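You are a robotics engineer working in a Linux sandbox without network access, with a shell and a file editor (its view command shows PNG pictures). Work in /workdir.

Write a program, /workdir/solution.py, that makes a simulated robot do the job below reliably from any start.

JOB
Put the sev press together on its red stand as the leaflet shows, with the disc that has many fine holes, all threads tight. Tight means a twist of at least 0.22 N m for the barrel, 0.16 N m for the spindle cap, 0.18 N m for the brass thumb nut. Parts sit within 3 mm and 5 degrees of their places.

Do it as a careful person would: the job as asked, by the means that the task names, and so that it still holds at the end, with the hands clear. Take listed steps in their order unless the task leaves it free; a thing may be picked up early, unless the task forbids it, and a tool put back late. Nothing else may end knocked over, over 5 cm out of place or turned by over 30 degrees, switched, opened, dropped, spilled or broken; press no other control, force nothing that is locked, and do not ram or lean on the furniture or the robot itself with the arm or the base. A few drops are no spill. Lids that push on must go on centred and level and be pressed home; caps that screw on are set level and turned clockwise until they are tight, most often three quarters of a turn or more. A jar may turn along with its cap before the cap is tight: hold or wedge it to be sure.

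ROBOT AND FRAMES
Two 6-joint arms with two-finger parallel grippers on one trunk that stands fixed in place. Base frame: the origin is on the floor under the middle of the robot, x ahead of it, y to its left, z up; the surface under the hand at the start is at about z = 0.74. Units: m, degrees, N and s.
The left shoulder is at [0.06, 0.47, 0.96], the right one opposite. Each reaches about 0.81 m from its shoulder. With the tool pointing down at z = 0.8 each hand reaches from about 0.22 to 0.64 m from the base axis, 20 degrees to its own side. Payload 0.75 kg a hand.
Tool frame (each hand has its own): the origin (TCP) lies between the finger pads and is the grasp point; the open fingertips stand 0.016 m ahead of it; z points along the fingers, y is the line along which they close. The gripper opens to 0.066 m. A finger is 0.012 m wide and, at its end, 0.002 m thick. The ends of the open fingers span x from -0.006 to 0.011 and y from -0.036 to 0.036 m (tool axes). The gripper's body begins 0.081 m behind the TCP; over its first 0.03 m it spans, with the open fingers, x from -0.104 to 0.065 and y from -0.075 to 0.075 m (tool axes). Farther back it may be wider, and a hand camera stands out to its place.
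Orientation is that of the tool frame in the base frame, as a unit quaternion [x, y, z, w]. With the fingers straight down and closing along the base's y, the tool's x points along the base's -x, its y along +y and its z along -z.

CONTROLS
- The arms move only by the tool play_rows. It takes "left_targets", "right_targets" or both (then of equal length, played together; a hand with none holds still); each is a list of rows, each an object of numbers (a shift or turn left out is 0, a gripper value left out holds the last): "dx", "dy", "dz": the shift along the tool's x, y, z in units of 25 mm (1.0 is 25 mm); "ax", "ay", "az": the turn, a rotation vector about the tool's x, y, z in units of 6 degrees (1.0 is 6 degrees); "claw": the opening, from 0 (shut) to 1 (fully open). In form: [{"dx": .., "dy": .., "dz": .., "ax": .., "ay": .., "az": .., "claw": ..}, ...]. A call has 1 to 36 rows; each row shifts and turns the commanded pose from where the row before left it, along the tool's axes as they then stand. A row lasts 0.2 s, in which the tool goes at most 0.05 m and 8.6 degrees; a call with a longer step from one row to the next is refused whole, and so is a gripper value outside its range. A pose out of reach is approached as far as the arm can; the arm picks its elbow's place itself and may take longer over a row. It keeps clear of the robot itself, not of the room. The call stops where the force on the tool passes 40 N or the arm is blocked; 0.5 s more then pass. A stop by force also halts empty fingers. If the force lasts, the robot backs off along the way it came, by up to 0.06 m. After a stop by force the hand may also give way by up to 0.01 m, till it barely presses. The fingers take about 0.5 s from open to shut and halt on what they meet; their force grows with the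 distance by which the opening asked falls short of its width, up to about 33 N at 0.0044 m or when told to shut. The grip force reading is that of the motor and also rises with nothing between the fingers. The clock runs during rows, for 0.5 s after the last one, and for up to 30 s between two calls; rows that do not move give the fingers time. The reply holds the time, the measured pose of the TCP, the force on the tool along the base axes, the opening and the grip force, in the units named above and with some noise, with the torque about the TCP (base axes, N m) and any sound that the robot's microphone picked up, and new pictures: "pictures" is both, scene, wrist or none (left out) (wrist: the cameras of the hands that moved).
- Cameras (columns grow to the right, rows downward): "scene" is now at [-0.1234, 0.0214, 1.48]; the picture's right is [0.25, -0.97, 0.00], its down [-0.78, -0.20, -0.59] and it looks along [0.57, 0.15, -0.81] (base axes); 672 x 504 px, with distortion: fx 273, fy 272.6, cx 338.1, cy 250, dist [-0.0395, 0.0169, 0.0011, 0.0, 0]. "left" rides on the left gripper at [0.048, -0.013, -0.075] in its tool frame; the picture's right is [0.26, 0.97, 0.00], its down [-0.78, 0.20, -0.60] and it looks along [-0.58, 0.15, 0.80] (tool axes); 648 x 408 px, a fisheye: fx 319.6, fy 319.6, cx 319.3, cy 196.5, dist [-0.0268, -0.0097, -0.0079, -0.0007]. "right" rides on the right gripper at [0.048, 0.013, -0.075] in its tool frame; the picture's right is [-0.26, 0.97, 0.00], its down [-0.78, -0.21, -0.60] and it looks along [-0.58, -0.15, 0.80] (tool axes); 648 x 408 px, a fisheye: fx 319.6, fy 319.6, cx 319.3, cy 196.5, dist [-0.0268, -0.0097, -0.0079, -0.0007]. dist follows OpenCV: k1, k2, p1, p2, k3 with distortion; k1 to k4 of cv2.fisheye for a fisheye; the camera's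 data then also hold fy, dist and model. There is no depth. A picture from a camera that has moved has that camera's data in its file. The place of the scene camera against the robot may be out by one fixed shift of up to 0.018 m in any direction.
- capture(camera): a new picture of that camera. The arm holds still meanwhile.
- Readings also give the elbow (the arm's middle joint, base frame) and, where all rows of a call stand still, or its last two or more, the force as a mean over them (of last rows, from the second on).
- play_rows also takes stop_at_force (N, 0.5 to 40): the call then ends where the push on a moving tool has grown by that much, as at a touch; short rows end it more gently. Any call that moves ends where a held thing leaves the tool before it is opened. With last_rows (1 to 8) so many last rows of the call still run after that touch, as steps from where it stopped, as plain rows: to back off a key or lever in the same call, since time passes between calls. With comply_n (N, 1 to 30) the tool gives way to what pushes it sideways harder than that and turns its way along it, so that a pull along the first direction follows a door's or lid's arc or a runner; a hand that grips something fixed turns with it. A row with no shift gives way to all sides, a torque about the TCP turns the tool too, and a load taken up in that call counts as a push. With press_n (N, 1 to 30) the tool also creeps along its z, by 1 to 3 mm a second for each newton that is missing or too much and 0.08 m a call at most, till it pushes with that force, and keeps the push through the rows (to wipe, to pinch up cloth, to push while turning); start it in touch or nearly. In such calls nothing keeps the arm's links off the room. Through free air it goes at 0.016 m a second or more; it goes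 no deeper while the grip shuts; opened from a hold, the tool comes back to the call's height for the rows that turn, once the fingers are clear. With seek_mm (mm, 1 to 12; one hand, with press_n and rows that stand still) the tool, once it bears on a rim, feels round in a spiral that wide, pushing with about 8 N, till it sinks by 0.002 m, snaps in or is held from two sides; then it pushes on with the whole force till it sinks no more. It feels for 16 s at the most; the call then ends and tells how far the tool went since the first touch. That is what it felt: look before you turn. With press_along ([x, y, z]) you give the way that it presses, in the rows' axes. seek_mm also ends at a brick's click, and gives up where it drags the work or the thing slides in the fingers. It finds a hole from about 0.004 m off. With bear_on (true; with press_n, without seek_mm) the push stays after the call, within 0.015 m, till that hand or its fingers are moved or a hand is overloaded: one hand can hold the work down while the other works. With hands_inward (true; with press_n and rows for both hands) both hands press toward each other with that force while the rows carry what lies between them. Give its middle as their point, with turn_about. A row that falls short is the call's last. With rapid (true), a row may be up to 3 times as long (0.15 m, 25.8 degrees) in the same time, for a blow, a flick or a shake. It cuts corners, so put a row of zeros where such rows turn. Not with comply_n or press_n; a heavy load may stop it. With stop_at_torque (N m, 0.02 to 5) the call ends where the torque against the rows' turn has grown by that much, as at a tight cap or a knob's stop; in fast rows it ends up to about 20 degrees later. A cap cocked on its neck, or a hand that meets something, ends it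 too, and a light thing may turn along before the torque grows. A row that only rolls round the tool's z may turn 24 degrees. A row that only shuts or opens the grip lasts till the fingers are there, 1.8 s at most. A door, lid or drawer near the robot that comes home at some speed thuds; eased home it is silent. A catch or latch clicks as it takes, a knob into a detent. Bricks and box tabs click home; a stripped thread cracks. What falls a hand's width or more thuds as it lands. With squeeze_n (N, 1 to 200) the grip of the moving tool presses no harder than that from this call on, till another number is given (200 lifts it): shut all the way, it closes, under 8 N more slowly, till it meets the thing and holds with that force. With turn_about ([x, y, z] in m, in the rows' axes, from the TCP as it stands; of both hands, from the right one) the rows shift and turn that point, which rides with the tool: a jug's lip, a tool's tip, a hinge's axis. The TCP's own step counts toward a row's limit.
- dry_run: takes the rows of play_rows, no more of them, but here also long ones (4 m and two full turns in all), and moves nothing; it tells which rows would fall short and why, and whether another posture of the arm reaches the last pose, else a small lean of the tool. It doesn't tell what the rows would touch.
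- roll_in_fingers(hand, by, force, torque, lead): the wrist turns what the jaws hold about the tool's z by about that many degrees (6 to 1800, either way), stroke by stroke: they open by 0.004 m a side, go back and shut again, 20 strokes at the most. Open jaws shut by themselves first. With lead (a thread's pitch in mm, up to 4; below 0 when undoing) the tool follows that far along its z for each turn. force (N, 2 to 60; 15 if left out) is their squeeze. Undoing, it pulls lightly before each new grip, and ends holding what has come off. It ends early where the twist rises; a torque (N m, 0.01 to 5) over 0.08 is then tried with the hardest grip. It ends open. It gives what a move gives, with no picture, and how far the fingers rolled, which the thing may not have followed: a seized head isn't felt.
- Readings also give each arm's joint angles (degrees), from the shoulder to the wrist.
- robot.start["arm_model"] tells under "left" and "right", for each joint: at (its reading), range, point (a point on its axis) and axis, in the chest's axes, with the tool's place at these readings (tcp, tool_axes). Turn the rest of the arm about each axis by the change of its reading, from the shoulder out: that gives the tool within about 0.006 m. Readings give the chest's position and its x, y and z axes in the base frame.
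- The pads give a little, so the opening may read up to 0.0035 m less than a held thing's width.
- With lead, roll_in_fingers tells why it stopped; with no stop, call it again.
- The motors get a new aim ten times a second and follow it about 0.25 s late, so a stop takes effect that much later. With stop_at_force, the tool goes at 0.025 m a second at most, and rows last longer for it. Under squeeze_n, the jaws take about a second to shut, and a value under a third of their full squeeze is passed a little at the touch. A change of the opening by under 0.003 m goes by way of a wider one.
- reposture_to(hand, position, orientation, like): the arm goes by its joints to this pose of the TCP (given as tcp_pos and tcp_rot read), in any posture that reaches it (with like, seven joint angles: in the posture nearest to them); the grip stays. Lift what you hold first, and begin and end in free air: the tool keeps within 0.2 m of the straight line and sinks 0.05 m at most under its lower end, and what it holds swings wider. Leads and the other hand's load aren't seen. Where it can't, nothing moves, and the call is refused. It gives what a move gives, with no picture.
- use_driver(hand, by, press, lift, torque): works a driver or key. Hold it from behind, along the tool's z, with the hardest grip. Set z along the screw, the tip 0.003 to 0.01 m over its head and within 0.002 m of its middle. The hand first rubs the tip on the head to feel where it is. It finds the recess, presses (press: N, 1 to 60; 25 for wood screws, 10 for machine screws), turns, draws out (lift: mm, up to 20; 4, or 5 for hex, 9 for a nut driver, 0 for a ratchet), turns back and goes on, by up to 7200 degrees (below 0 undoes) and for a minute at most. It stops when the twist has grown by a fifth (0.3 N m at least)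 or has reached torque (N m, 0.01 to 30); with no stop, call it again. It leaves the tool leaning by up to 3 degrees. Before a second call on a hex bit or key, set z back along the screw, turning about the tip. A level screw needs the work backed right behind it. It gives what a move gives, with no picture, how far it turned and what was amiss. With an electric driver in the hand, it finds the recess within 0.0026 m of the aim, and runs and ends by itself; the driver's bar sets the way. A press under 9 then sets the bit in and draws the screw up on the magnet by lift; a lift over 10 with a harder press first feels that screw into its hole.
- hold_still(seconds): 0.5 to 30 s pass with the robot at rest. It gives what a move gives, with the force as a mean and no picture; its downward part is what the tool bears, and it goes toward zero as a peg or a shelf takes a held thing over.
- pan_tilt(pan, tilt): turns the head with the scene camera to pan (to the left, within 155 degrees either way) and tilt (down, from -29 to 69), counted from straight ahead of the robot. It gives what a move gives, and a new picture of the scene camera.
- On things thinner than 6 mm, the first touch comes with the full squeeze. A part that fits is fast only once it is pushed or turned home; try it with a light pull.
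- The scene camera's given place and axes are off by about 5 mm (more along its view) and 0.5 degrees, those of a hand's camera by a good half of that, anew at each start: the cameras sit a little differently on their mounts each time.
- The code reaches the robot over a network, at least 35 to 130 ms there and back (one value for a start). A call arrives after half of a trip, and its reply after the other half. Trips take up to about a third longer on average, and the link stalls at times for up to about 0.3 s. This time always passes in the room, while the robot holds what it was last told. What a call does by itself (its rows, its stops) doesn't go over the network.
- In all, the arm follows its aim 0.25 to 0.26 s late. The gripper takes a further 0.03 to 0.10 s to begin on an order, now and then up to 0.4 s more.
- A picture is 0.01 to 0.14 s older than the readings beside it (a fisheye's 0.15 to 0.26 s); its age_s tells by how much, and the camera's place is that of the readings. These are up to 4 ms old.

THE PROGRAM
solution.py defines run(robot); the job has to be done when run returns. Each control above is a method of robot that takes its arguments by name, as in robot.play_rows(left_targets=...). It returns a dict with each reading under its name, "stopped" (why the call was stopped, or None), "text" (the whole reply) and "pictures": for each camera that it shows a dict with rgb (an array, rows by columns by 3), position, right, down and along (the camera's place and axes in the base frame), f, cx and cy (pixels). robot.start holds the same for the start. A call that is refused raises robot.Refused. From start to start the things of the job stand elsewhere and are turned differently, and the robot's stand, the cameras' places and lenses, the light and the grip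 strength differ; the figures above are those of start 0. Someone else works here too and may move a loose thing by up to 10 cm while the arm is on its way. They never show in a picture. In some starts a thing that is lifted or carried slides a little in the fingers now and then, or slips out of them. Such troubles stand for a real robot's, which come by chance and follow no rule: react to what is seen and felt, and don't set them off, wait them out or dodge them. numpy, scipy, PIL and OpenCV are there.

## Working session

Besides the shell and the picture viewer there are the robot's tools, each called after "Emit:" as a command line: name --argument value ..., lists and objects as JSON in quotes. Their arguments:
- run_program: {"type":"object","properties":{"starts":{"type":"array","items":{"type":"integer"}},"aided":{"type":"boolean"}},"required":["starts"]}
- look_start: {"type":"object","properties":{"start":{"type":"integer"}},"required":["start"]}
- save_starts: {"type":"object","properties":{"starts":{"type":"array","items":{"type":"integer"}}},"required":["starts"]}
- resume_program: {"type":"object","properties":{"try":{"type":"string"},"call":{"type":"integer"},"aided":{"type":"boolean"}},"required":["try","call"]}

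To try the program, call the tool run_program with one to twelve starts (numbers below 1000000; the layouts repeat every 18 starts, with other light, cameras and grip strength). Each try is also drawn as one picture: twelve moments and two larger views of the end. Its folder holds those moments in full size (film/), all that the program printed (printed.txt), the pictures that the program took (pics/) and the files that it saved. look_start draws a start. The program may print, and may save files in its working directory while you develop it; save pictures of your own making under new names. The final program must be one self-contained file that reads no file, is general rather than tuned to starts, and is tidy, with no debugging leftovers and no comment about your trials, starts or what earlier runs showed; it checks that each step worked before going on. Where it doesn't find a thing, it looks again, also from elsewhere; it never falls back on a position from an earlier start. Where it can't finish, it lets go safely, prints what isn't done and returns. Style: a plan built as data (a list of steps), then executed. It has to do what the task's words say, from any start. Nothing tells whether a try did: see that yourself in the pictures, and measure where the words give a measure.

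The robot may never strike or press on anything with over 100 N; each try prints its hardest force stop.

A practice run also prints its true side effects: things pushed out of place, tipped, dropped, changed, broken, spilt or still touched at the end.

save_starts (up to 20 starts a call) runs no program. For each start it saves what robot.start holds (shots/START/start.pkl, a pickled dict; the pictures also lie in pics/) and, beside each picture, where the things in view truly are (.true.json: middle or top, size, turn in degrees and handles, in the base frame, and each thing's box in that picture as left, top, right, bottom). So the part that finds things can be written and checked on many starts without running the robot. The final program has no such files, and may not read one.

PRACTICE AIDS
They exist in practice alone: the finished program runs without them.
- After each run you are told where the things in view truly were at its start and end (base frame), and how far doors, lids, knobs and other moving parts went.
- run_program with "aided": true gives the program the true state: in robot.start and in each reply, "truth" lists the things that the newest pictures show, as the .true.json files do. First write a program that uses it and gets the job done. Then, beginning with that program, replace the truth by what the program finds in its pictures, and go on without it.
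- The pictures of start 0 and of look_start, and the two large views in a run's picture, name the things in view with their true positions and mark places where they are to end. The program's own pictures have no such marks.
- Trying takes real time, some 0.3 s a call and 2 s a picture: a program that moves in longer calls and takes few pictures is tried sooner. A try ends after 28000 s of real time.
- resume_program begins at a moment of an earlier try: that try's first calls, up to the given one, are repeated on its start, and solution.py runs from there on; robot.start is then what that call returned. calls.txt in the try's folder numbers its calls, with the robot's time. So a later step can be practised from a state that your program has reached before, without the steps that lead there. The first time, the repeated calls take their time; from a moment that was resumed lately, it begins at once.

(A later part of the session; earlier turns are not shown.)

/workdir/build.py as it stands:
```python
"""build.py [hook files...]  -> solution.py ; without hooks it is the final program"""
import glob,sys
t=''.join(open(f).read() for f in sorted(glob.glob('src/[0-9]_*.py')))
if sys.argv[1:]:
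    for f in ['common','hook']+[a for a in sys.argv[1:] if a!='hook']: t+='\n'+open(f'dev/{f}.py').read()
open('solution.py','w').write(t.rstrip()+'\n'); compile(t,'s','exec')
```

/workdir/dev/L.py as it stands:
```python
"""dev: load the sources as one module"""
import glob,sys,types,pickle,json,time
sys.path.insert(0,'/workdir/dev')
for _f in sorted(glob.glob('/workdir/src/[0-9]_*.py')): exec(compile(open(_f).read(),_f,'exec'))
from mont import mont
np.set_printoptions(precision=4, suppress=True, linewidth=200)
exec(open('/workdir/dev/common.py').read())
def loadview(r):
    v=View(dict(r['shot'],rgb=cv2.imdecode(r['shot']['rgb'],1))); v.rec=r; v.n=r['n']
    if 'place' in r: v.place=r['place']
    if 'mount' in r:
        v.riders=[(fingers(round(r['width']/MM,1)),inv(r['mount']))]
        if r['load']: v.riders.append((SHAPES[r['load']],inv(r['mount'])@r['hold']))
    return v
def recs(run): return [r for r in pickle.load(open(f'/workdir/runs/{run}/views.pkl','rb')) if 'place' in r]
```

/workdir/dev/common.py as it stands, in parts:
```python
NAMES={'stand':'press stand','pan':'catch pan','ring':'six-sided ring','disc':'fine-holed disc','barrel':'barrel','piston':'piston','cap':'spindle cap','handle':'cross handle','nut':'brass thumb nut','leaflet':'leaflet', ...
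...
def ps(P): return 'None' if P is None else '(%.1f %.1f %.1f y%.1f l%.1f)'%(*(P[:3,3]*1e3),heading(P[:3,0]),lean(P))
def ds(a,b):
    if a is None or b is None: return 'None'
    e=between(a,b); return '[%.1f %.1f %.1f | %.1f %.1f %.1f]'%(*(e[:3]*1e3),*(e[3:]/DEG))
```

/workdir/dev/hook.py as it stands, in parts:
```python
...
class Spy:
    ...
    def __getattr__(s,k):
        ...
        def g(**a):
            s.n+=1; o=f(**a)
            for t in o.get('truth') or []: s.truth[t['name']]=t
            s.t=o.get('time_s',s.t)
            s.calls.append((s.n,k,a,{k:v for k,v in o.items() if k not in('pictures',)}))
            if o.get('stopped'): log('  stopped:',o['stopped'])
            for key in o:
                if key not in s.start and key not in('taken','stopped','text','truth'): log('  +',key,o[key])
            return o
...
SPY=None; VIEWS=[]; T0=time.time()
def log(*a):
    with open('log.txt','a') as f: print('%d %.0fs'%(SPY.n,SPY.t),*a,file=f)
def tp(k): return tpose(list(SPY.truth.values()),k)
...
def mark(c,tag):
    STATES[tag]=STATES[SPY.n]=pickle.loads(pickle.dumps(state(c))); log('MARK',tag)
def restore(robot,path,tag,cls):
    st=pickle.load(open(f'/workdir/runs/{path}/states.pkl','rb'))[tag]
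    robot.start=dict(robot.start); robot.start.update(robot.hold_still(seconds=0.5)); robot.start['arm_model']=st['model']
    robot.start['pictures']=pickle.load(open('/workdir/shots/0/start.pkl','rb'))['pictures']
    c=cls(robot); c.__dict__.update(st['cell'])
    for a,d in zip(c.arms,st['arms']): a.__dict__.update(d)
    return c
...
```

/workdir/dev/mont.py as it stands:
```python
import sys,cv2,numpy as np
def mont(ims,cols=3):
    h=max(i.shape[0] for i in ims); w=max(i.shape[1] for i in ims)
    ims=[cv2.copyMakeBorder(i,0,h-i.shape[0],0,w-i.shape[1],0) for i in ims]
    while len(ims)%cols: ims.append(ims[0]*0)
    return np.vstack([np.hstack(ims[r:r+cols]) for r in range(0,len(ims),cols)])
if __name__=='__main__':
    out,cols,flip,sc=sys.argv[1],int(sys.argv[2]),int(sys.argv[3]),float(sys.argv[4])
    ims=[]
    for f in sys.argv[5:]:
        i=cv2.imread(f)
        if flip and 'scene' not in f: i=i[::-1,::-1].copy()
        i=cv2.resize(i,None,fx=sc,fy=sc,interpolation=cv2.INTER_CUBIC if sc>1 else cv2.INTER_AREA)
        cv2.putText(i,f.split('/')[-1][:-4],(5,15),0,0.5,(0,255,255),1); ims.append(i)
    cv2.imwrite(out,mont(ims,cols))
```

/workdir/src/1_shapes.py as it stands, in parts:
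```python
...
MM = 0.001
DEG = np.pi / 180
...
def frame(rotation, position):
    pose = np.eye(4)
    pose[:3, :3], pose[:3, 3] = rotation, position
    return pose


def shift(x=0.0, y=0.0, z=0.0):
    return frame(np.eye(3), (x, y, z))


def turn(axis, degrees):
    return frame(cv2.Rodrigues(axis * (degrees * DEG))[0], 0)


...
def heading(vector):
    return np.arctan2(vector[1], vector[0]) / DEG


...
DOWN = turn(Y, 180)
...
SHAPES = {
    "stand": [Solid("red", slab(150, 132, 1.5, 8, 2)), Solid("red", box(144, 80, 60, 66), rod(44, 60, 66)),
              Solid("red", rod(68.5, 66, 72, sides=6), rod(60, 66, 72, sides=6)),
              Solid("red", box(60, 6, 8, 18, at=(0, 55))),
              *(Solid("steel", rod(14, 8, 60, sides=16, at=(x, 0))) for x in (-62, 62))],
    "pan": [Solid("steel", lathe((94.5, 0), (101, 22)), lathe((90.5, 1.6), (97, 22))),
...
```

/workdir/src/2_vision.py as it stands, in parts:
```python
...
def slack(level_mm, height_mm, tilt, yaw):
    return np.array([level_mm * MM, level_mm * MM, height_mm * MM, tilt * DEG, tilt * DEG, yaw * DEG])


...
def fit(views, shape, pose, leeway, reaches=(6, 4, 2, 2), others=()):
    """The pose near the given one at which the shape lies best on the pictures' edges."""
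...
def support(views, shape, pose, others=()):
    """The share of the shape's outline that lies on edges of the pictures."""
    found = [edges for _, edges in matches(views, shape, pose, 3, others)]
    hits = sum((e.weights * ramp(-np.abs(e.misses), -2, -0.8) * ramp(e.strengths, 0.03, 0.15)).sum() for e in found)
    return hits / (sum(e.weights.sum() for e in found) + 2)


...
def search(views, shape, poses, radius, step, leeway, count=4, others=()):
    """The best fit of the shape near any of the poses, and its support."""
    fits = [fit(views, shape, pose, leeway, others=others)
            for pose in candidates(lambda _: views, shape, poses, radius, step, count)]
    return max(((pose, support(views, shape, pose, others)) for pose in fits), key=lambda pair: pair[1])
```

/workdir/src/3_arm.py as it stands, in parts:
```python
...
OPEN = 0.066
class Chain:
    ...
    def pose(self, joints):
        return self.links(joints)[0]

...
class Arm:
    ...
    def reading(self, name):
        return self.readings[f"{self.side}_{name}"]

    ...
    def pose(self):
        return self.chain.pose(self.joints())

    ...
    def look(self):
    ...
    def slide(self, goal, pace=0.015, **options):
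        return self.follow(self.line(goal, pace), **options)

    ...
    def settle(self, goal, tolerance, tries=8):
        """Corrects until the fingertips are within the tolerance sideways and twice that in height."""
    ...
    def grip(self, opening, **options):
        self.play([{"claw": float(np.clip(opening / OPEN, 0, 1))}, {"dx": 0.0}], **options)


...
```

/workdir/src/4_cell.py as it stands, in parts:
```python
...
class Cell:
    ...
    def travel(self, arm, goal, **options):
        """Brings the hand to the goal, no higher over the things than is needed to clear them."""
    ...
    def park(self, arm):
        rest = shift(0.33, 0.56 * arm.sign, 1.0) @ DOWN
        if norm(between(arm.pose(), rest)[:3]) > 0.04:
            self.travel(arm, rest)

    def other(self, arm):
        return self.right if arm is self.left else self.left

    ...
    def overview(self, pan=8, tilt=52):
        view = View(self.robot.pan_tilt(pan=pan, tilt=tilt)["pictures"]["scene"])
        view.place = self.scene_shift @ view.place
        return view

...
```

```bash
cd /workdir; cat runs/006_start{5,7,16}/log.txt
```

```text
1 5s   + left joints allow a turn about the tool's z of [150.0, -190.0]
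2 12s   + right joints allow a turn about the tool's z of [190.0, -150.0]
4 20s stand [-15.6 -16.9 -1.9 | 0.1 -0.1 179.3]
4 20s leaflet [-14.0 -15.6 -0.7 | -0.0 -0.0 -0.1]
4 20s grey tray [-24.4 -7.0 0.3 | -0.0 0.0 -0.6]
4 20s green tray [-16.6 -19.5 -0.4 | -0.1 0.1 -4.3]
5 22s   + left_mean force [6.67, 2.23, -0.76]
5 22s   + right_mean force [7.29, -2.27, 0.61]
5 22s   + left joints allow a turn about the tool's z of [150.0, -190.0]
7 28s   + left_mean force [-11.64, 9.96, -2.27]
7 28s   + right_mean force [5.69, -1.76, -0.35]
7 28s   + left joints allow a turn about the tool's z of [170.0, -170.0]
9 32s   + left_mean force [1.17, -0.13, 6.01]
9 32s   + right_mean force [5.18, -1.64, -0.48]
9 32s   + left joints allow a turn about the tool's z of [220.0, -120.0]
11 37s   + left_mean force [14.11, -8.54, -3.13]
11 37s   + right_mean force [4.1, -1.24, -0.45]
11 37s   + left joints allow a turn about the tool's z of [220.0, -120.0]
13 42s   + left_mean force [-12.06, 10.69, -1.61]
13 42s   + right_mean force [4.12, -1.25, -0.22]
13 42s   + left joints allow a turn about the tool's z of [290.0, -60.0]
15 49s   + left_mean force [12.49, -8.81, -3.07]
15 49s   + right_mean force [3.08, -1.07, -0.61]
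15 49s   + left joints allow a turn about the tool's z of [160.0, -180.0]
17 53s   + left_mean force [-15.41, 3.05, -0.57]
17 53s   + right_mean force [2.97, -0.98, -0.49]
17 53s   + left joints allow a turn about the tool's z of [110.0, -230.0]
19 59s   + left_mean force [13.04, -10.71, -2.38]
19 59s   + right_mean force [2.53, -1.01, -0.53]
19 59s   + left joints allow a turn about the tool's z of [110.0, -230.0]
21 63s   + left_mean force [-13.99, 9.2, -2.01]
21 63s   + right_mean force [2.35, -0.83, -0.13]
21 63s   + left joints allow a turn about the tool's z of [50.0, -300.0]
23 71s   + left_mean force [-20.0, 14.12, -2.17]
23 71s   + right_mean force [1.89, -0.51, -0.64]
23 71s   + left joints allow a turn about the tool's z of [160.0, -180.0]
25 77s   + left joints allow a turn about the tool's z of [150.0, -200.0]
26 78s   + left_mean force [13.18, 3.53, 2.91]
26 78s   + right_mean force [1.48, -0.54, -0.36]
26 78s   + right joints allow a turn about the tool's z of [190.0, -150.0]
28 86s   + left_mean force [9.49, 2.24, 0.54]
28 86s   + right_mean force [-13.36, -23.75, -2.18]
28 86s   + right joints allow a turn about the tool's z of [170.0, -170.0]
30 89s   + left_mean force [7.99, 2.23, -0.14]
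30 89s   + right_mean force [-9.03, -27.83, -2.94]
30 89s   + right joints allow a turn about the tool's z of [150.0, -200.0]
32 94s   + left_mean force [6.67, 1.82, -0.64]
32 94s   + right_mean force [14.95, 24.41, -2.0]
32 94s   + right joints allow a turn about the tool's z of [130.0, -220.0]
34 99s   + left_mean force [5.87, 1.58, -1.11]
34 99s   + right_mean force [12.45, 20.29, -3.29]
34 99s   + right joints allow a turn about the tool's z of [180.0, -160.0]
36 104s   + left_mean force [4.97, 1.4, -0.93]
36 104s   + right_mean force [-18.43, -21.66, -2.15]
36 104s   + right joints allow a turn about the tool's z of [210.0, -140.0]
38 109s   + left_mean force [4.31, 1.53, -0.81]
38 109s   + right_mean force [14.44, 28.98, -1.2]
38 109s   + right joints allow a turn about the tool's z of [230.0, -120.0]
39 109s stand [-1.7 0.1 -0.1 | -0.0 -0.0 0.3]
39 109s leaflet [-0.1 1.4 -0.7 | -0.0 -0.0 -0.1]
39 109s grey tray [-10.6 10.0 0.3 | -0.0 0.0 -0.6]
39 109s green tray [-2.7 -2.5 -0.4 | -0.1 0.1 -4.3]
39 109s left [ 0.11 -0.13  0.01 -0.21  0.55  5.96] [-0.6 0.5 -0.9 | -0.2 -0.0 -0.0] [0.89, 0.74, 0.85, 0.83, 0.8, 0.7, 0.85, 0.61, 0.81]
39 109s right [ 0.47  0.1  -0.26 -0.6  -0.15  7.14] [0.3 -2.6 2.1 | 0.2 -0.0 0.0] [0.8, 0.83, 0.82, 0.83, 0.76, 0.73]
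39 109s ends [0.34, 0.0]
40 116s   + left_mean force [4.17, 1.23, -0.76]
40 116s   + right_mean force [9.14, 14.06, -1.68]
40 116s   + right joints allow a turn about the tool's z of [180.0, -160.0]
42 119s   + left_mean force [3.58, 1.26, -0.86]
42 119s   + right_mean force [-18.35, -12.51, -4.55]
42 119s   + right joints allow a turn about the tool's z of [180.0, -160.0]
44 122s   + left_mean force [3.54, 1.02, -0.84]
44 122s   + right_mean force [16.76, 5.85, 0.46]
44 122s   + right joints allow a turn about the tool's z of [180.0, -160.0]
46 126s   + left_mean force [2.79, 1.24, -0.72]
46 126s   + right_mean force [11.14, 6.45, 1.26]
46 126s   + right joints allow a turn about the tool's z of [180.0, -160.0]
48 131s   + right joints allow a turn about the tool's z of [200.0, -140.0]
49 134s   + left_mean force [13.75, 3.29, 0.89]
49 134s   + right_mean force [-0.6, 1.27, -6.02]
49 134s   + left joints allow a turn about the tool's z of [160.0, -180.0]
51 138s   + left_mean force [12.76, -5.29, 1.15]
51 138s   + right_mean force [0.83, 0.44, -4.37]
51 138s   + left joints allow a turn about the tool's z of [160.0, -180.0]
53 143s   + left_mean force [-16.09, 13.03, -3.71]
53 143s   + right_mean force [1.42, 0.1, -2.63]
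53 143s   + left joints allow a turn about the tool's z of [160.0, -180.0]
55 146s   + left_mean force [10.78, -14.21, 0.28]
55 146s   + right_mean force [1.97, -0.27, -2.23]
55 146s   + left joints allow a turn about the tool's z of [160.0, -180.0]
57 153s   + left joints allow a turn about the tool's z of [150.0, -200.0]
58 154s MARK cal
58 154s END cpu 23 real 212
1 6s   + left joints allow a turn about the tool's z of [150.0, -190.0]
2 11s   + right joints allow a turn about the tool's z of [190.0, -150.0]
3 12s stand [-7.7 -6.4 -2.1 | 0.0 -0.1 179.5]
3 12s leaflet [-3.2 -6.9 0.3 | -0.2 0.2 -1.6]
3 12s green tray [6.7 -16.3 0.0 | 0.1 0.1 -90.3]
3 12s grey tray [-11.4 -1.1 -0.4 | 0.0 0.1 2.4]
4 19s   + left_mean force [6.84, 1.84, -0.03]
4 19s   + right_mean force [8.83, -2.57, 1.67]
4 19s   + left joints allow a turn about the tool's z of [150.0, -190.0]
6 24s   + left_mean force [-11.03, 8.19, -1.63]
6 24s   + right_mean force [6.99, -1.79, 0.38]
6 24s   + left joints allow a turn about the tool's z of [170.0, -170.0]
8 28s   + left_mean force [2.01, -2.38, 5.91]
8 28s   + right_mean force [6.09, -1.77, 0.18]
8 28s   + left joints allow a turn about the tool's z of [220.0, -120.0]
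10 33s   + left_mean force [13.22, -7.16, -1.61]
10 33s   + right_mean force [5.1, -1.23, -0.25]
10 33s   + left joints allow a turn about the tool's z of [230.0, -120.0]
12 37s   + left_mean force [-12.42, 9.79, -2.35]
12 37s   + right_mean force [4.88, -1.04, -0.74]
12 37s   + left joints allow a turn about the tool's z of [290.0, -50.0]
14 44s   + left_mean force [12.17, -6.21, -1.6]
14 44s   + right_mean force [3.91, -1.05, -0.67]
14 44s   + left joints allow a turn about the tool's z of [170.0, -180.0]
16 48s   + left_mean force [-15.04, 2.28, -1.54]
16 48s   + right_mean force [3.35, -0.74, -0.67]
16 48s   + left joints allow a turn about the tool's z of [120.0, -220.0]
18 54s   + left_mean force [12.27, -9.53, -1.88]
18 54s   + right_mean force [3.23, -0.89, -0.54]
18 54s   + left joints allow a turn about the tool's z of [120.0, -230.0]
20 58s   + left_mean force [-11.73, 6.74, -1.36]
20 58s   + right_mean force [3.0, -0.51, -0.56]
20 58s   + left joints allow a turn about the tool's z of [50.0, -290.0]
22 66s   + left_mean force [-23.21, 14.36, -3.89]
22 66s   + right_mean force [2.41, -0.77, -0.37]
22 66s   + left joints allow a turn about the tool's z of [170.0, -170.0]
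24 72s   + left joints allow a turn about the tool's z of [150.0, -190.0]
25 73s   + left_mean force [12.69, 3.37, 4.26]
25 73s   + right_mean force [2.0, -0.45, 0.37]
25 73s   + right joints allow a turn about the tool's z of [190.0, -150.0]
27 80s   + left_mean force [8.78, 2.24, 1.46]
27 80s   + right_mean force [-10.2, -17.48, -1.2]
27 80s   + right joints allow a turn about the tool's z of [170.0, -170.0]
29 84s   + left_mean force [7.34, 1.96, 0.35]
29 84s   + right_mean force [-4.13, -14.18, -1.13]
29 84s   + right joints allow a turn about the tool's z of [140.0, -210.0]
31 89s   + left_mean force [5.96, 1.84, -0.13]
31 89s   + right_mean force [3.86, 6.61, 5.9]
31 89s   + right joints allow a turn about the tool's z of [110.0, -230.0]
33 94s   + left_mean force [5.18, 1.48, -0.68]
33 94s   + right_mean force [11.39, 18.84, -3.86]
33 94s   + right joints allow a turn about the tool's z of [170.0, -170.0]
35 98s   + left_mean force [4.74, 1.63, -0.4]
35 98s   + right_mean force [-20.7, -22.28, -5.53]
35 98s   + right joints allow a turn about the tool's z of [190.0, -150.0]
37 103s   + left_mean force [4.13, 1.06, -0.66]
37 103s   + right_mean force [14.67, 27.18, 1.91]
37 103s   + right joints allow a turn about the tool's z of [220.0, -130.0]
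38 103s stand [4.1 -6.6 -0.2 | 0.0 -0.0 -1.1]
38 103s leaflet [8.5 -7.1 0.3 | -0.2 0.2 -1.6]
38 103s green tray [18.4 -16.6 0.0 | 0.1 0.1 -90.3]
38 103s grey tray [0.4 -1.3 -0.4 | 0.0 0.1 2.4]
38 103s left [ 0.19  0.05 -0.19  1.87 -1.97 -1.82] [-1.3 1.1 4.2 | 0.2 0.2 -0.1] [0.87, 0.8, 0.84, 0.81, 0.82, 0.74, 0.87, 0.73, 0.83]
38 103s right [-0.04  0.01  0.16 -1.93  1.05 -4.38] [0.8 2.1 0.5 | 0.0 -0.2 0.0] [0.87, 0.87, 0.78, 0.87, 0.89, 0.7]
38 103s ends [0.3, 0.01]
39 110s   + left_mean force [3.51, 0.83, -0.55]
39 110s   + right_mean force [10.11, 15.09, -0.41]
39 110s   + right joints allow a turn about the tool's z of [170.0, -170.0]
41 113s   + left_mean force [3.33, 0.78, -0.49]
41 113s   + right_mean force [-16.25, -11.24, -3.45]
41 113s   + right joints allow a turn about the tool's z of [170.0, -170.0]
43 116s   + left_mean force [3.2, 0.84, -0.9]
43 116s   + right_mean force [18.07, 6.18, 1.36]
43 116s   + right joints allow a turn about the tool's z of [170.0, -170.0]
45 120s   + left_mean force [2.51, 0.74, -0.22]
45 120s   + right_mean force [11.82, 6.61, 2.26]
45 120s   + right joints allow a turn about the tool's z of [170.0, -170.0]
47 125s   + right joints allow a turn about the tool's z of [190.0, -160.0]
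48 127s   + left_mean force [12.25, 2.51, 2.33]
48 127s   + right_mean force [0.97, 0.13, -8.27]
48 127s   + left joints allow a turn about the tool's z of [170.0, -170.0]
50 132s   + left_mean force [5.47, -1.95, 2.18]
50 132s   + right_mean force [2.72, -0.5, -5.76]
50 132s   + left joints allow a turn about the tool's z of [170.0, -170.0]
52 136s   + left_mean force [-14.89, 12.84, -4.28]
52 136s   + right_mean force [3.4, -0.72, -3.81]
52 136s   + left joints allow a turn about the tool's z of [170.0, -170.0]
54 140s   + left_mean force [10.24, -12.94, 1.09]
54 140s   + right_mean force [3.76, -0.94, -2.81]
54 140s   + left joints allow a turn about the tool's z of [170.0, -170.0]
56 146s   + left joints allow a turn about the tool's z of [150.0, -190.0]
57 147s MARK cal
57 147s END cpu 20 real 204
1 5s   + left joints allow a turn about the tool's z of [150.0, -190.0]
2 11s   + right joints allow a turn about the tool's z of [190.0, -150.0]
3 13s stand [-14.8 6.6 -0.6 | -0.0 -0.1 -179.7]
3 13s leaflet [-10.2 8.8 -0.8 | -0.2 0.1 -0.9]
3 13s green tray [-33.9 -1.5 0.4 | -0.0 0.1 -89.7]
3 13s grey tray [-14.5 13.6 -0.8 | -0.0 0.1 1.8]
4 19s   + left_mean force [7.49, 2.54, 0.02]
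4 19s   + right_mean force [7.91, -1.85, 1.04]
4 19s   + left joints allow a turn about the tool's z of [150.0, -190.0]
6 24s   + left_mean force [-10.08, 8.76, -2.18]
6 24s   + right_mean force [6.45, -1.64, -0.02]
6 24s   + left joints allow a turn about the tool's z of [170.0, -170.0]
8 28s   + left_mean force [1.38, -2.05, 6.81]
8 28s   + right_mean force [5.59, -1.57, -0.42]
8 28s   + left joints allow a turn about the tool's z of [230.0, -120.0]
10 33s   + left_mean force [12.22, -7.93, -1.59]
10 33s   + right_mean force [4.34, -1.58, -0.39]
10 33s   + left joints allow a turn about the tool's z of [220.0, -120.0]
12 38s   + left_mean force [-9.62, 9.14, -1.69]
12 38s   + right_mean force [1.39, 0.08, -2.08]
12 38s   + left joints allow a turn about the tool's z of [290.0, -50.0]
14 45s   + left_mean force [9.33, -7.54, -2.65]
14 45s   + right_mean force [1.9, -1.16, -1.61]
14 45s   + left joints allow a turn about the tool's z of [170.0, -180.0]
16 50s   + left_mean force [-13.52, 2.19, -0.87]
16 50s   + right_mean force [1.62, -0.53, -1.29]
16 50s   + left joints allow a turn about the tool's z of [120.0, -230.0]
18 55s   + left_mean force [10.4, -8.67, -2.78]
18 55s   + right_mean force [1.6, -0.87, -0.99]
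18 55s   + left joints allow a turn about the tool's z of [120.0, -220.0]
20 60s   + left_mean force [-11.66, 7.35, -2.23]
20 60s   + right_mean force [1.41, -1.1, -0.73]
20 60s   + left joints allow a turn about the tool's z of [50.0, -290.0]
22 67s   + left_mean force [-15.57, 12.15, -2.32]
22 67s   + right_mean force [1.08, 0.28, -0.79]
22 67s   + left joints allow a turn about the tool's z of [170.0, -170.0]
24 73s   + left joints allow a turn about the tool's z of [150.0, -190.0]
25 74s   + left_mean force [12.41, 3.46, 2.66]
25 74s   + right_mean force [0.88, 0.08, -0.31]
25 74s   + right joints allow a turn about the tool's z of [190.0, -150.0]
27 82s   + left_mean force [8.8, 2.38, 0.36]
27 82s   + right_mean force [-12.86, -28.01, -3.01]
27 82s   + right joints allow a turn about the tool's z of [170.0, -170.0]
29 86s   + left_mean force [7.64, 2.38, -0.08]
29 86s   + right_mean force [8.79, 30.91, 0.06]
29 86s   + right joints allow a turn about the tool's z of [140.0, -200.0]
31 90s   + left_mean force [6.56, 2.19, -0.64]
31 90s   + right_mean force [9.81, 19.44, -1.95]
31 90s   + right joints allow a turn about the tool's z of [120.0, -220.0]
33 96s   + left_mean force [5.63, 1.86, -0.94]
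33 96s   + right_mean force [11.7, 23.05, -3.01]
33 96s   + right joints allow a turn about the tool's z of [180.0, -170.0]
35 100s   + left_mean force [4.83, 1.63, -0.76]
35 100s   + right_mean force [-17.77, -23.35, -3.95]
35 100s   + right joints allow a turn about the tool's z of [200.0, -140.0]
37 105s   + left_mean force [4.35, 1.58, -1.13]
37 105s   + right_mean force [-9.37, -23.19, -0.68]
37 105s   + right joints allow a turn about the tool's z of [220.0, -120.0]
38 105s stand [-2.5 1.9 -0.3 | 0.0 -0.0 0.6]
38 105s leaflet [2.1 4.1 -0.8 | -0.2 0.1 -0.9]
38 105s green tray [-21.6 -6.1 0.4 | -0.0 0.1 -89.7]
38 105s grey tray [-2.2 8.9 -0.8 | -0.0 0.1 1.8]
38 105s left [ 0.21 -0.05  0.07 -1.47  0.87 -0.2 ] [-1.3 6.3 6.2 | -0.2 -0.1 0.1] [0.84, 0.75, 0.84, 0.78, 0.77, 0.77, 0.81, 0.85, 0.83]
38 105s right [ 0.81  0.23 -0.13 -1.03 -0.98  1.17] [1.1 -3.1 3.3 | -0.2 -0.1 0.2] [0.85, 0.8, 0.77, 0.88, 0.85, 0.76]
38 105s ends [0.45, 0.06]
39 112s   + left_mean force [3.57, 0.98, -0.73]
39 112s   + right_mean force [10.47, 15.11, -0.82]
39 112s   + right joints allow a turn about the tool's z of [170.0, -170.0]
41 115s   + left_mean force [3.47, 1.02, -0.67]
41 115s   + right_mean force [-20.56, -13.97, -5.12]
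41 115s   + right joints allow a turn about the tool's z of [170.0, -170.0]
43 119s   + left_mean force [3.22, 1.31, -0.44]
43 119s   + right_mean force [17.38, 5.93, 1.29]
43 119s   + right joints allow a turn about the tool's z of [170.0, -170.0]
45 122s   + left_mean force [3.01, 0.77, -0.47]
45 122s   + right_mean force [11.53, 6.29, 2.02]
45 122s   + right joints allow a turn about the tool's z of [170.0, -170.0]
47 127s   + right joints allow a turn about the tool's z of [190.0, -150.0]
48 130s   + left_mean force [13.49, 2.8, 1.64]
48 130s   + right_mean force [0.02, 1.2, -5.86]
48 130s   + left joints allow a turn about the tool's z of [170.0, -170.0]
50 134s   + left_mean force [6.01, -2.32, -2.65]
50 134s   + right_mean force [1.72, 0.21, -3.98]
50 134s   + left joints allow a turn about the tool's z of [170.0, -170.0]
52 139s   + left_mean force [-15.41, 13.36, -4.31]
52 139s   + right_mean force [2.06, -0.31, -2.56]
52 139s   + left joints allow a turn about the tool's z of [170.0, -170.0]
54 142s   + left_mean force [10.65, -13.58, 0.6]
54 142s   + right_mean force [2.34, -0.06, -1.71]
54 142s   + left joints allow a turn about the tool's z of [170.0, -170.0]
56 148s   + left joints allow a turn about the tool's z of [150.0, -190.0]
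57 150s MARK cal
57 150s END cpu 21 real 206
```

```bash
cd /workdir; python3 - <<'E'
s=open('dev/hook.py').read()
s=s.replace("key not in('taken','stopped','text','truth')","key not in('taken','stopped','text','truth') and 'mean force' not in key and 'allow' not in key")
open('dev/hook.py','w').write(s)
E
cat > dev/x.py <<'E'
TIP=shift(0.004,0,0.0156)
def st(a,tag,goal=None): log(tag,ds(goal,a.pose()) if goal is not None else ps(a.pose()@TIP),'F',a.reading('contact_force'),'T',a.reading('torque'),'w',a.reading('width'),a.reading('grasp_force'),'lead',(a.lead/DEG).round(1))
def xpick(c,a,name,point,yaw,width,tilt=0,roundp=False,**k):
    c.park(c.other(a))
    def tool():
        P=c.places[name]
        if roundp: P=frame(np.eye(3),P[:3,3])
        return P@shift(*np.array(point)*MM)@turn(Z,yaw)@turn(Y,tilt)@DOWN@inv(TIP)
    a.grip(OPEN); c.travel(a,tool()@shift(z=-(0.07 if name!='cap' else 0.1)),rest=2)
    v=a.look(); c.places[name],sh=search([v],SHAPES[name],[c.places[name]],0.1,3*MM,slack(5,1,.5,5)); log(name,'seen',round(sh,2),ds(tp(name),c.places[name]))
    G=tool(); a.grip(width*MM+0.016)
    for z in (0.03,0.012,0.005,0):
        a.slide(G@shift(z=-z)); st(a,'down',G@shift(z=-z))
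    a.settle(G,0.8*MM); st(a,'settled',G)
    a.grip(0,**k); st(a,'shut',G)
    a.load,a.hold=name,inv(a.pose())@c.places.pop(name)
    a.slide(shift(z=0.04)@a.pose(),rest=2); inhand(a)
def inhand(a):
    v=a.look(); T=v.place@inv(a.mount); P=fit([v],SHAPES[a.load],T@a.hold,slack(3,3,5,5),(12,8,5,3,2))
    log('inhand',a.load,'moved',ds(a.hold,inv(T)@P),'sup %.2f'%support([v],SHAPES[a.load],P),ps(P),'truth',ds(tp(a.load),P),SPY.truth[NAMES[a.load]].get('tilt'),'w',a.reading('width')); a.hold=inv(T)@P
def known(c):
    E=c.places['stand']@inv(tp('stand'))
    for k in SHAPES:
        if k!='stand' and tp(k) is not None and k not in (c.left.load,c.right.load): c.places[k]=E@tp(k)
def rel(k):
    t=SPY.truth[NAMES[k]]; log('TRUE',k,ps(inv(tp('stand'))@tp(k)),'tilt',t.get('tilt'),t['foot_top_z'],'stand',ps(tp('stand')),{a:b for a,b in t.items() if a not in('name','centre','size','yaw','tilt','foot_top_z')})
E
cat > dev/e2.py <<'E'
@devrun
def run(robot):
    c=restore(robot,'006_start5','cal',Cell); c.overview(); known(c); a=c.left; S=c.places['stand']
    xpick(c,a,'pan',(0,-68,12),-90,17.5)
    W=S@shift(z=.008)
    goal=lambda y,z: W@shift(0,y*MM,z*MM)@inv(a.hold)
    c.travel(a,goal(-115,60),rest=2); inhand(a)
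    for y,z in ((-110,15),(-80,14),(-50,12),(-25,10),(-5,8)):
        a.slide(goal(y,z)); st(a,'in',goal(y,z)); a.settle(goal(y,z),2*MM)
    inhand(a)
    for y,z in ((-1,5),(0,2),(0,0),(0,-2)):
        a.slide(goal(y,z)); st(a,'in',goal(y,z))
    a.grip(0.03); a.load=None; a.slide(shift(z=.08)@a.pose(),rest=2); a.grip(OPEN); a.look(); rel('pan'); c.places['pan']=W; mark(c,'pan')
    xpick(c,a,'ring',(0,0,8.5),60,58)
    W=S@shift(z=.066)
    c.travel(a,goal(0,35),rest=2); inhand(a)
    for z in (20,12,9):
        a.slide(goal(0,z)); st(a,'in',goal(0,z))
    a.settle(goal(0,8),.5*MM); st(a,'settled',goal(0,8)); mark(c,'ringover')
    for z in (6,4,2,0,-2,-4):
        a.slide(goal(0,z)); st(a,'in %d'%z,goal(0,0))
    inhand(a); a.grip(OPEN); a.load=None; a.slide(shift(z=.06)@a.pose(),rest=2); a.look(); rel('ring'); c.places['ring']=W; mark(c,'ring')
    xpick(c,a,'disc',(0,0,-1),0,49,roundp=True)
    W=S@shift(z=.082); W=frame((turn(Z,-35)@DOWN@a.hold)[:3,:3],W[:3,3]); W=shift(*W[:3,3])@turn(Z,heading(W[:3,0]))
    c.travel(a,goal(0,35),rest=2); inhand(a)
    for z in (15,8,5):
        a.slide(goal(0,z)); st(a,'in',goal(0,z))
    a.settle(goal(0,4),.5*MM); st(a,'settled',goal(0,4)); mark(c,'discover')
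    for z in (2,0,-2):
        a.slide(goal(0,z)); st(a,'in %d'%z,goal(0,0))
    inhand(a); a.grip(0.055); a.load=None; a.slide(shift(z=.06)@a.pose(),rest=2); a.look(); rel('disc'); c.places['disc']=W; mark(c,'disc')
E
python3 build.py x e2
```

```text
(no output)
```

Emit:
resume_program --try "006_start5" --call 58 --aided true

```text
start 5: the program ran to its end; ended at 275 s after 101 calls; force stops 1, the hardest at 44 N; side effects: none; picture: runs/007_start5/film.png
truly, at the start (base frame, m): press stand middle [0.427, 0.194, 0.776], turned -90.0 degrees; catch pan middle [0.463, 0.565, 0.755], turned 164.0 degrees; six-sided ring middle [0.389, 0.05, 0.752], turned -90.0 degrees; fine-holed disc middle [0.318, 0.475, 0.759], turned -93.0 degrees; piston middle [0.394, -0.03, 0.76], turned -90.0 degrees; cross handle middle [0.363, -0.101, 0.751], turned -166.0 degrees; barrel middle [0.569, -0.069, 0.784], turned 15.0 degrees; spindle cap middle [0.432, -0.198, 0.784], turned -151.0 degrees; brass thumb nut middle [0.319, 0.192, 0.749], turned -48.0 degrees; grey tray middle [0.389, -0.025, 0.748], turned -90.0 degrees; slit disc middle [0.314, 0.397, 0.759], turned -93.0 degrees; green tray middle [0.39, 0.472, 0.749], turned -93.0 degrees; leaflet middle [0.671, 0.194, 0.873], turned -91.0 degrees; star disc middle [0.321, 0.553, 0.759], turned -93.0 degrees
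truly, at the end (base frame, m): press stand middle [0.427, 0.194, 0.776], turned -90.0 degrees; catch pan middle [0.402, 0.192, 0.759], turned -90.0 degrees; six-sided ring middle [0.427, 0.194, 0.814], turned -89.0 degrees; fine-holed disc middle [0.318, 0.475, 0.759], turned -93.0 degrees; piston middle [0.394, -0.03, 0.76], turned -90.0 degrees; cross handle middle [0.363, -0.101, 0.751], turned -166.0 degrees; barrel middle [0.569, -0.069, 0.784], turned 15.0 degrees; spindle cap middle [0.432, -0.198, 0.784], turned -151.0 degrees; brass thumb nut middle [0.319, 0.192, 0.749], turned -48.0 degrees; slit disc middle [0.428, 0.193, 0.811], turned -128.0 degrees; leaflet middle [0.671, 0.194, 0.873], turned -91.0 degrees; folded yellow t-shirt middle [0.433, -0.509, 0.77], turned -89.0 degrees; grey tray middle [0.389, -0.025, 0.748], turned -90.0 degrees; folded yellow t-shirt middle [0.437, -0.505, 0.75], turned -91.0 degrees; green tray middle [0.39, 0.472, 0.749], turned -93.0 degrees; star disc middle [0.321, 0.553, 0.759], turned -93.0 degrees
```

```bash
cd /workdir; cat $(ls -d runs/* | tail -1)/log.txt
```

```text
5 162s pan seen 0.65 [0.2 -1.9 -0.6 | -0.1 0.1 1.2]
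7 165s down [1.5 0.0 -1.3 | 0.0 -0.1 -0.3] F [3.2, 2.0, 6.0] T [-0.04, 0.36, -0.09] w 0.0339 0.1 lead [ 0.   0.2  0.7 -0.4 -0.5  0.4]
8 166s down [-0.5 -0.7 -3.1 | -0.1 0.1 0.2] F [3.4, 1.2, 6.3] T [-0.12, 0.32, 0.03] w 0.0339 0.1 lead [-0.   0.1  0.6 -0.5 -0.2  0.3]
9 166s down [-2.5 -1.8 -3.8 | -0.3 0.8 -0.0] F [-3.4, -1.9, 5.0] T [-0.13, 0.35, 0.03] w 0.0339 0.1 lead [-0.1  0.   0.6 -0.5 -0.6 -0.3]
10 167s down [-3.3 -2.0 -4.8 | -0.4 1.0 -0.3] F [-9.2, -3.9, 5.1] T [-0.08, 0.35, 0.07] w 0.0339 0.1 lead [-0.2 -0.1  0.6 -0.7 -0.8  0. ]
12 169s settled [0.0 -0.4 -1.3 | -0.2 0.0 0.6] F [10.1, 2.1, -8.2] T [0.19, -0.31, -0.01] w 0.0339 0.1 lead [-0.2 -2.1  0.7 -0.1  0.3 -0. ]
13 170s shut [-0.1 -0.9 -1.0 | -0.5 0.0 0.6] F [8.6, 3.0, -2.4] T [0.05, -0.2, 0.06] w 0.0172 22.8 lead [-0.2 -2.1  0.7 -0.1  0.3 -0. ]
15 172s inhand pan moved [-0.2 0.3 -0.2 | 0.3 -0.4 0.6] sup 0.61 (459.6 542.3 783.9 y164.5 l0.6) truth [-0.9 -0.2 -0.1 | 0.3 -0.5 0.5] 0 w 0.0172
18 184s inhand pan moved [0.1 0.1 1.1 | -1.4 4.1 -0.6] sup 0.59 (314.7 198.9 803.4 y-89.2 l5.3) truth [-0.8 1.9 0.4 | -0.3 -5.3 0.8] 1 w 0.0172
19 186s in [-0.0 1.6 -3.1 | 0.1 0.1 -0.3] F [-7.5, 9.0, 4.2] T [0.33, 0.23, -0.1] w 0.0172 23.2 lead [ 0.   0.1 -0.7  0.6  0.3 -0.1]
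21 187s in [0.3 1.7 -5.1 | 0.5 0.1 0.2] F [-9.7, 9.3, 2.8] T [-0.3, -0.12, 0.13] w 0.0172 22.6 lead [-0.1 -0.3 -0.6  0.1  0.8 -0.6]
24 190s in [1.1 1.3 0.6 | -0.1 -0.1 -0.2] F [-9.5, 9.6, 2.7] T [-0.28, -0.09, 0.11] w 0.0172 23.2 lead [ 0.1  0.7 -0.6 -0.2  0.3  0. ]
25 191s in [1.9 0.3 0.2 | -0.1 -0.1 -0.2] F [-11.4, 9.8, 2.6] T [-0.28, -0.12, 0.08] w 0.0172 22.8 lead [ 0.1  0.6 -0.4 -0.2  0.3  0.2]
26 192s in [0.8 0.8 0.5 | -0.1 0.1 -0.2] F [-12.4, 9.7, 2.6] T [-0.29, -0.16, 0.12] w 0.0172 23.0 lead [ 0.1  0.6 -0.4 -0.3  0.2  0.3]
27 192s inhand pan moved [-0.8 0.2 2.4 | -0.5 -1.3 0.0] sup 0.48 (420.3 195.0 753.9 y-89.9 l1.6) truth [-3.2 1.4 0.9 | -0.6 1.4 1.1] 5 w 0.0172
28 193s in [2.1 0.6 0.4 | 0.1 -0.2 -0.1] F [-8.1, 7.0, 3.7] T [0.18, 0.35, 0.01] w 0.0172 23.3 lead [ 0.3  0.6 -0.2  0.1 -0.3  0.2]
29 194s in [1.4 -0.7 0.8 | -0.1 -0.4 -0.1] F [-7.3, 7.0, 4.4] T [0.25, 0.33, -0.04] w 0.0172 23.5 lead [ 0.2  0.6 -0.1  0.4 -0.2 -0.3]
30 195s in [0.6 -1.3 -0.4 | -0.3 -0.3 0.2] F [0.9, 0.2, 4.5] T [0.12, 0.1, -0.02] w 0.0172 23.1 lead [ 0.2  0.6  0.4  0.4  0.3 -0.6]
31 196s in [-1.6 -0.7 0.0 | -0.1 0.1 -0.5] F [-4.2, 1.9, 4.2] T [-0.07, -0.33, -0.04] w 0.0172 23.1 lead [-0.   0.7  0.2  0.3  0.3 -0.1]
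35 201s TRUE pan (2.0 -1.5 8.0 y0.0 l0.0) tilt 0 [0.748, 0.77] stand (427.0 194.0 740.0 y-90.0 l0.0) {}
35 201s MARK pan
38 209s ring seen 0.88 [-2.1 1.0 -0.1 | 0.1 -0.2 0.3]
40 212s down [-1.6 1.4 -1.1 | 0.3 0.3 0.2] F [2.8, -3.3, 6.0] T [0.3, 0.21, 0.04] w 0.066 0.0 lead [ 0.3  0.5  0.2  0.2 -0.5 -0.2]
41 212s down [-1.0 0.5 -2.0 | 0.1 0.0 -0.1] F [2.5, -2.5, 5.0] T [0.19, 0.32, 0.07] w 0.066 0.0 lead [ 0.2  0.4  0.2  0.3 -0.2 -0.2]
42 213s down [-1.2 1.0 -1.3 | 0.3 0.1 -0.1] F [-11.5, 15.3, 4.9] T [0.22, 0.16, -0.02] w 0.066 0.1 lead [ 0.1  0.5 -0.7  0.4 -0.2 -0.3]
43 214s down [-0.7 -0.7 -0.9 | -0.1 -0.0 -0.2] F [-12.6, 15.3, 5.3] T [0.37, 0.15, -0.01] w 0.066 0.1 lead [ 0.   0.5 -0.8  0.3  0.  -0.1]
45 216s settled [0.4 -0.6 0.4 | 0.1 0.1 0.3] F [-14.9, 18.2, 3.3] T [-0.34, -0.12, 0.05] w 0.066 0.0 lead [ 0.   0.2 -0.4  0.2  0.   0.1]
46 217s shut [0.7 -0.6 0.4 | 0.0 0.0 0.3] F [-9.3, 10.8, 3.8] T [0.07, 0.0, -0.06] w 0.0577 22.6 lead [ 0.   0.2 -0.4  0.2  0.   0.1]
48 219s inhand ring moved [-1.2 -0.1 0.2 | 0.4 -1.7 0.3] sup 0.79 (386.0 52.1 778.2 y-89.7 l1.0) truth [-2.0 1.1 0.2 | -0.4 -0.9 0.3] 1 w 0.0577
50 222s inhand ring moved [0.2 0.1 -0.2 | 0.3 0.1 0.7] sup 0.74 (424.6 193.8 845.1 y-90.5 l0.8) truth [-2.4 0.8 1.1 | -0.8 0.0 -0.5] 1 w 0.0577
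51 224s in [-0.7 3.0 1.1 | -0.1 -0.1 0.2] F [2.7, -2.2, 4.4] T [0.14, 0.31, 0.02] w 0.0577 23.3 lead [ 0.1  1.  -0.3 -0.2  0.   0.3]
52 224s in [-1.6 3.0 -3.6 | 0.5 0.6 0.3] F [-12.9, 10.3, 2.7] T [0.15, 0.35, 0.05] w 0.0577 22.8 lead [ 0.3  0.7 -0.7 -0.2 -0.5  0.2]
53 225s in [0.1 -0.4 -0.6 | -0.0 0.1 0.1] F [-12.8, 10.1, 1.4] T [0.19, 0.3, 0.04] w 0.0577 23.3 lead [ 0.3  0.6 -0.6 -0.2 -0.5 -0.2]
53 225s settled [0.1 -0.4 0.4 | -0.0 0.1 0.1] F [-12.8, 10.1, 1.4] T [0.19, 0.3, 0.04] w 0.0577 23.3 lead [ 0.3  0.6 -0.6 -0.2 -0.5 -0.2]
53 225s MARK ringover
54 226s in 6 [-1.4 0.4 5.8 | 0.2 -0.1 -0.3] F [4.1, -1.7, 4.8] T [0.13, 0.35, 0.02] w 0.0577 22.8 lead [ 0.1  0.8  0.  -0.  -0.3 -0.2]
55 227s in 4 [-1.0 0.1 3.3 | -0.0 0.1 -0.2] F [-12.5, 7.9, 3.7] T [0.25, 0.13, -0.08] w 0.0577 22.9 lead [-0.2  0.8 -0.7  0.1 -0.1  0. ]
56 228s in 2 [0.3 0.0 1.3 | -0.2 0.3 0.2] F [-13.8, 9.7, 2.9] T [0.26, 0.21, -0.09] w 0.0577 23.3 lead [-0.   0.6 -0.5 -0.3 -0.4  0.4]
57 228s in 0 [0.1 0.2 0.5 | -0.1 0.1 0.2] F [4.3, -3.4, 9.9] T [-0.07, 0.46, -0.01] w 0.0577 22.8 lead [ 0.3  0.7  0.4 -0.5 -0.5  0.5]
58 229s in -2 [0.2 0.2 0.3 | -0.1 -0.0 0.2] F [4.2, -1.8, 13.3] T [0.0, 0.64, 0.0] w 0.0577 23.1 lead [ 0.3  0.9  0.5 -0.5 -0.7  0.4]
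59 230s in -4 [0.2 0.0 -0.2 | -0.1 -0.2 0.3] F [2.4, -1.7, 19.7] T [0.23, 0.62, 0.02] w 0.0577 22.6 lead [ 0.3  1.   0.5 -0.5 -0.8  0.1]
60 230s inhand ring moved [0.1 -0.2 -0.8 | -0.2 -0.3 -0.8] sup 0.74 (425.6 194.3 806.5 y-88.8 l0.5) truth [-1.4 1.3 0.5 | 0.0 -0.5 0.2] 0 w 0.0577
63 233s TRUE ring (0.0 0.0 66.0 y1.0 l0.0) tilt 0 [0.806, 0.822] stand (427.0 193.0 740.0 y-90.0 l0.0) {}
63 233s MARK ring
66 239s disc seen 0.94 [-5.2 -78.3 -0.1 | -0.1 0.1 0.3]
68 242s down [-3.2 0.5 -1.9 | -0.0 0.0 -0.1] F [-9.9, 4.0, 5.3] T [0.01, 0.33, 0.04] w 0.0662 0.0 lead [ 0.1  0.5 -1.  -0.7  0.4  0.2]
69 243s down [2.5 -1.7 0.6 | -0.1 -0.5 -0.2] F [-9.8, 2.2, 5.5] T [0.04, 0.32, 0.01] w 0.0662 0.1 lead [-0.2  0.5 -0.7 -0.5  0.  -0. ]
70 244s down [-2.1 -1.0 -0.5 | -0.2 -0.1 0.3] F [2.5, -2.4, 7.3] T [0.14, 0.33, -0.08] w 0.0662 0.1 lead [-0.4  0.7  0.  -0.1  0.2 -0.5]
71 245s down [-1.4 0.7 -1.8 | -0.0 0.2 0.3] F [-7.9, 1.1, 6.7] T [0.09, 0.38, -0.01] w 0.0662 0.0 lead [-0.3  0.4 -0.7 -0.4  0.1 -0.5]
78 251s settled [-0.3 0.1 -0.9 | -0.3 0.1 -0.2] F [4.6, -2.9, 7.0] T [0.11, 0.34, -0.07] w 0.0662 0.1 lead [-0.4  0.5  0.4 -0.4 -0.   0.2]
79 252s shut [-0.8 0.4 -1.3 | -0.3 0.1 -0.1] F [-0.1, 0.2, 6.2] T [-0.03, -0.04, -0.01] w 0.048 23.0 lead [-0.4  0.5  0.4 -0.4 -0.   0.2]
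81 254s inhand disc moved [1.0 0.2 -1.3 | 0.8 -0.9 -0.7] sup 0.94 (311.3 397.2 797.2 y-91.8 l1.0) truth [-6.7 -77.8 39.2 | -0.7 -0.6 1.2] 0 w 0.048
83 259s inhand disc moved [0.2 -0.1 -0.7 | 0.0 1.7 0.2] sup 0.85 (425.4 192.0 857.8 y-127.4 l1.8) truth [107.4 -283.0 99.8 | 0.8 1.7 -34.4] 0 w 0.048
84 260s in [-0.1 -1.7 -0.6 | 0.1 -0.1 -0.6] F [1.4, -3.3, 5.9] T [0.2, 0.24, 0.02] w 0.048 22.9 lead [-0.4  0.3  0.7  0.4 -0.6 -0.2]
85 261s in [-0.3 -0.7 -2.5 | -0.2 -0.0 0.1] F [2.0, -2.8, 8.1] T [0.19, 0.36, -0.11] w 0.048 23.1 lead [-0.4  0.3  0.5  0.2 -0.   0.1]
86 262s in [-0.3 -0.6 0.4 | -0.1 -0.1 0.3] F [-2.6, 0.5, 7.3] T [-0.5, 0.07, 0.05] w 0.048 23.0 lead [-0.5  0.4  0.4 -0.3  0.  -0.2]
94 268s settled [0.1 -0.5 1.2 | -0.1 -0.1 -0.2] F [-14.8, 6.8, 15.9] T [-0.5, 0.36, 0.11] w 0.048 23.1 lead [-0.6  1.   0.4 -0.7 -0.3 -0.5]
94 268s MARK discover
95 269s in 2 [0.1 -0.5 5.1 | -0.0 -0.2 -0.3] F [-2.3, -2.4, 25.4] T [-0.22, 1.0, -0.09] w 0.048 23.6 lead [-0.6  1.   0.5 -0.6 -0.6  0.4]
96 270s in 0 [0.3 -0.5 5.0 | -0.3 0.0 -0.2] F [-6.4, 1.5, 28.8] T [0.04, 0.84, -0.34] w 0.048 23.3 lead [-0.6  1.   0.8 -0.1 -0.8  0.7]
97 271s   stopped: stopped in row 1 (left hand): the force on the tool passed its limit at 44 N (the readings are from after the stop); the commanded pose is now the measured one
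97 271s   + stops so far 1, the hardest at 44 N
97 271s   + stopped in row 1 (left hand) the force on the tool passed its limit at 44 N (the readings are from after the stop); the commanded pose is now the measured one
97 271s in -2 [1.2 -1.4 5.1 | -0.5 -0.3 -0.1] F [1.1, -2.1, 1.3] T [-0.06, 0.04, -0.04] w 0.048 23.0 lead [0. 0. 0. 0. 0. 0.]
98 271s inhand disc moved [0.5 0.1 -1.2 | 1.5 1.1 -0.1] sup 0.83 (426.2 193.3 828.2 y-126.9 l2.0) truth [108.2 -281.7 70.2 | -1.7 1.2 -33.9] 0 w 0.048
99 273s   + stops so far 1, the hardest at 44 N
100 275s   + stops so far 1, the hardest at 44 N
101 275s TRUE disc (-281.0 -109.0 18.0 y-3.0 l0.0) tilt 0 [0.758, 0.76] stand (427.0 194.0 740.0 y-90.0 l0.0) {}
101 275s MARK disc
101 275s END cpu 3 real 282
```

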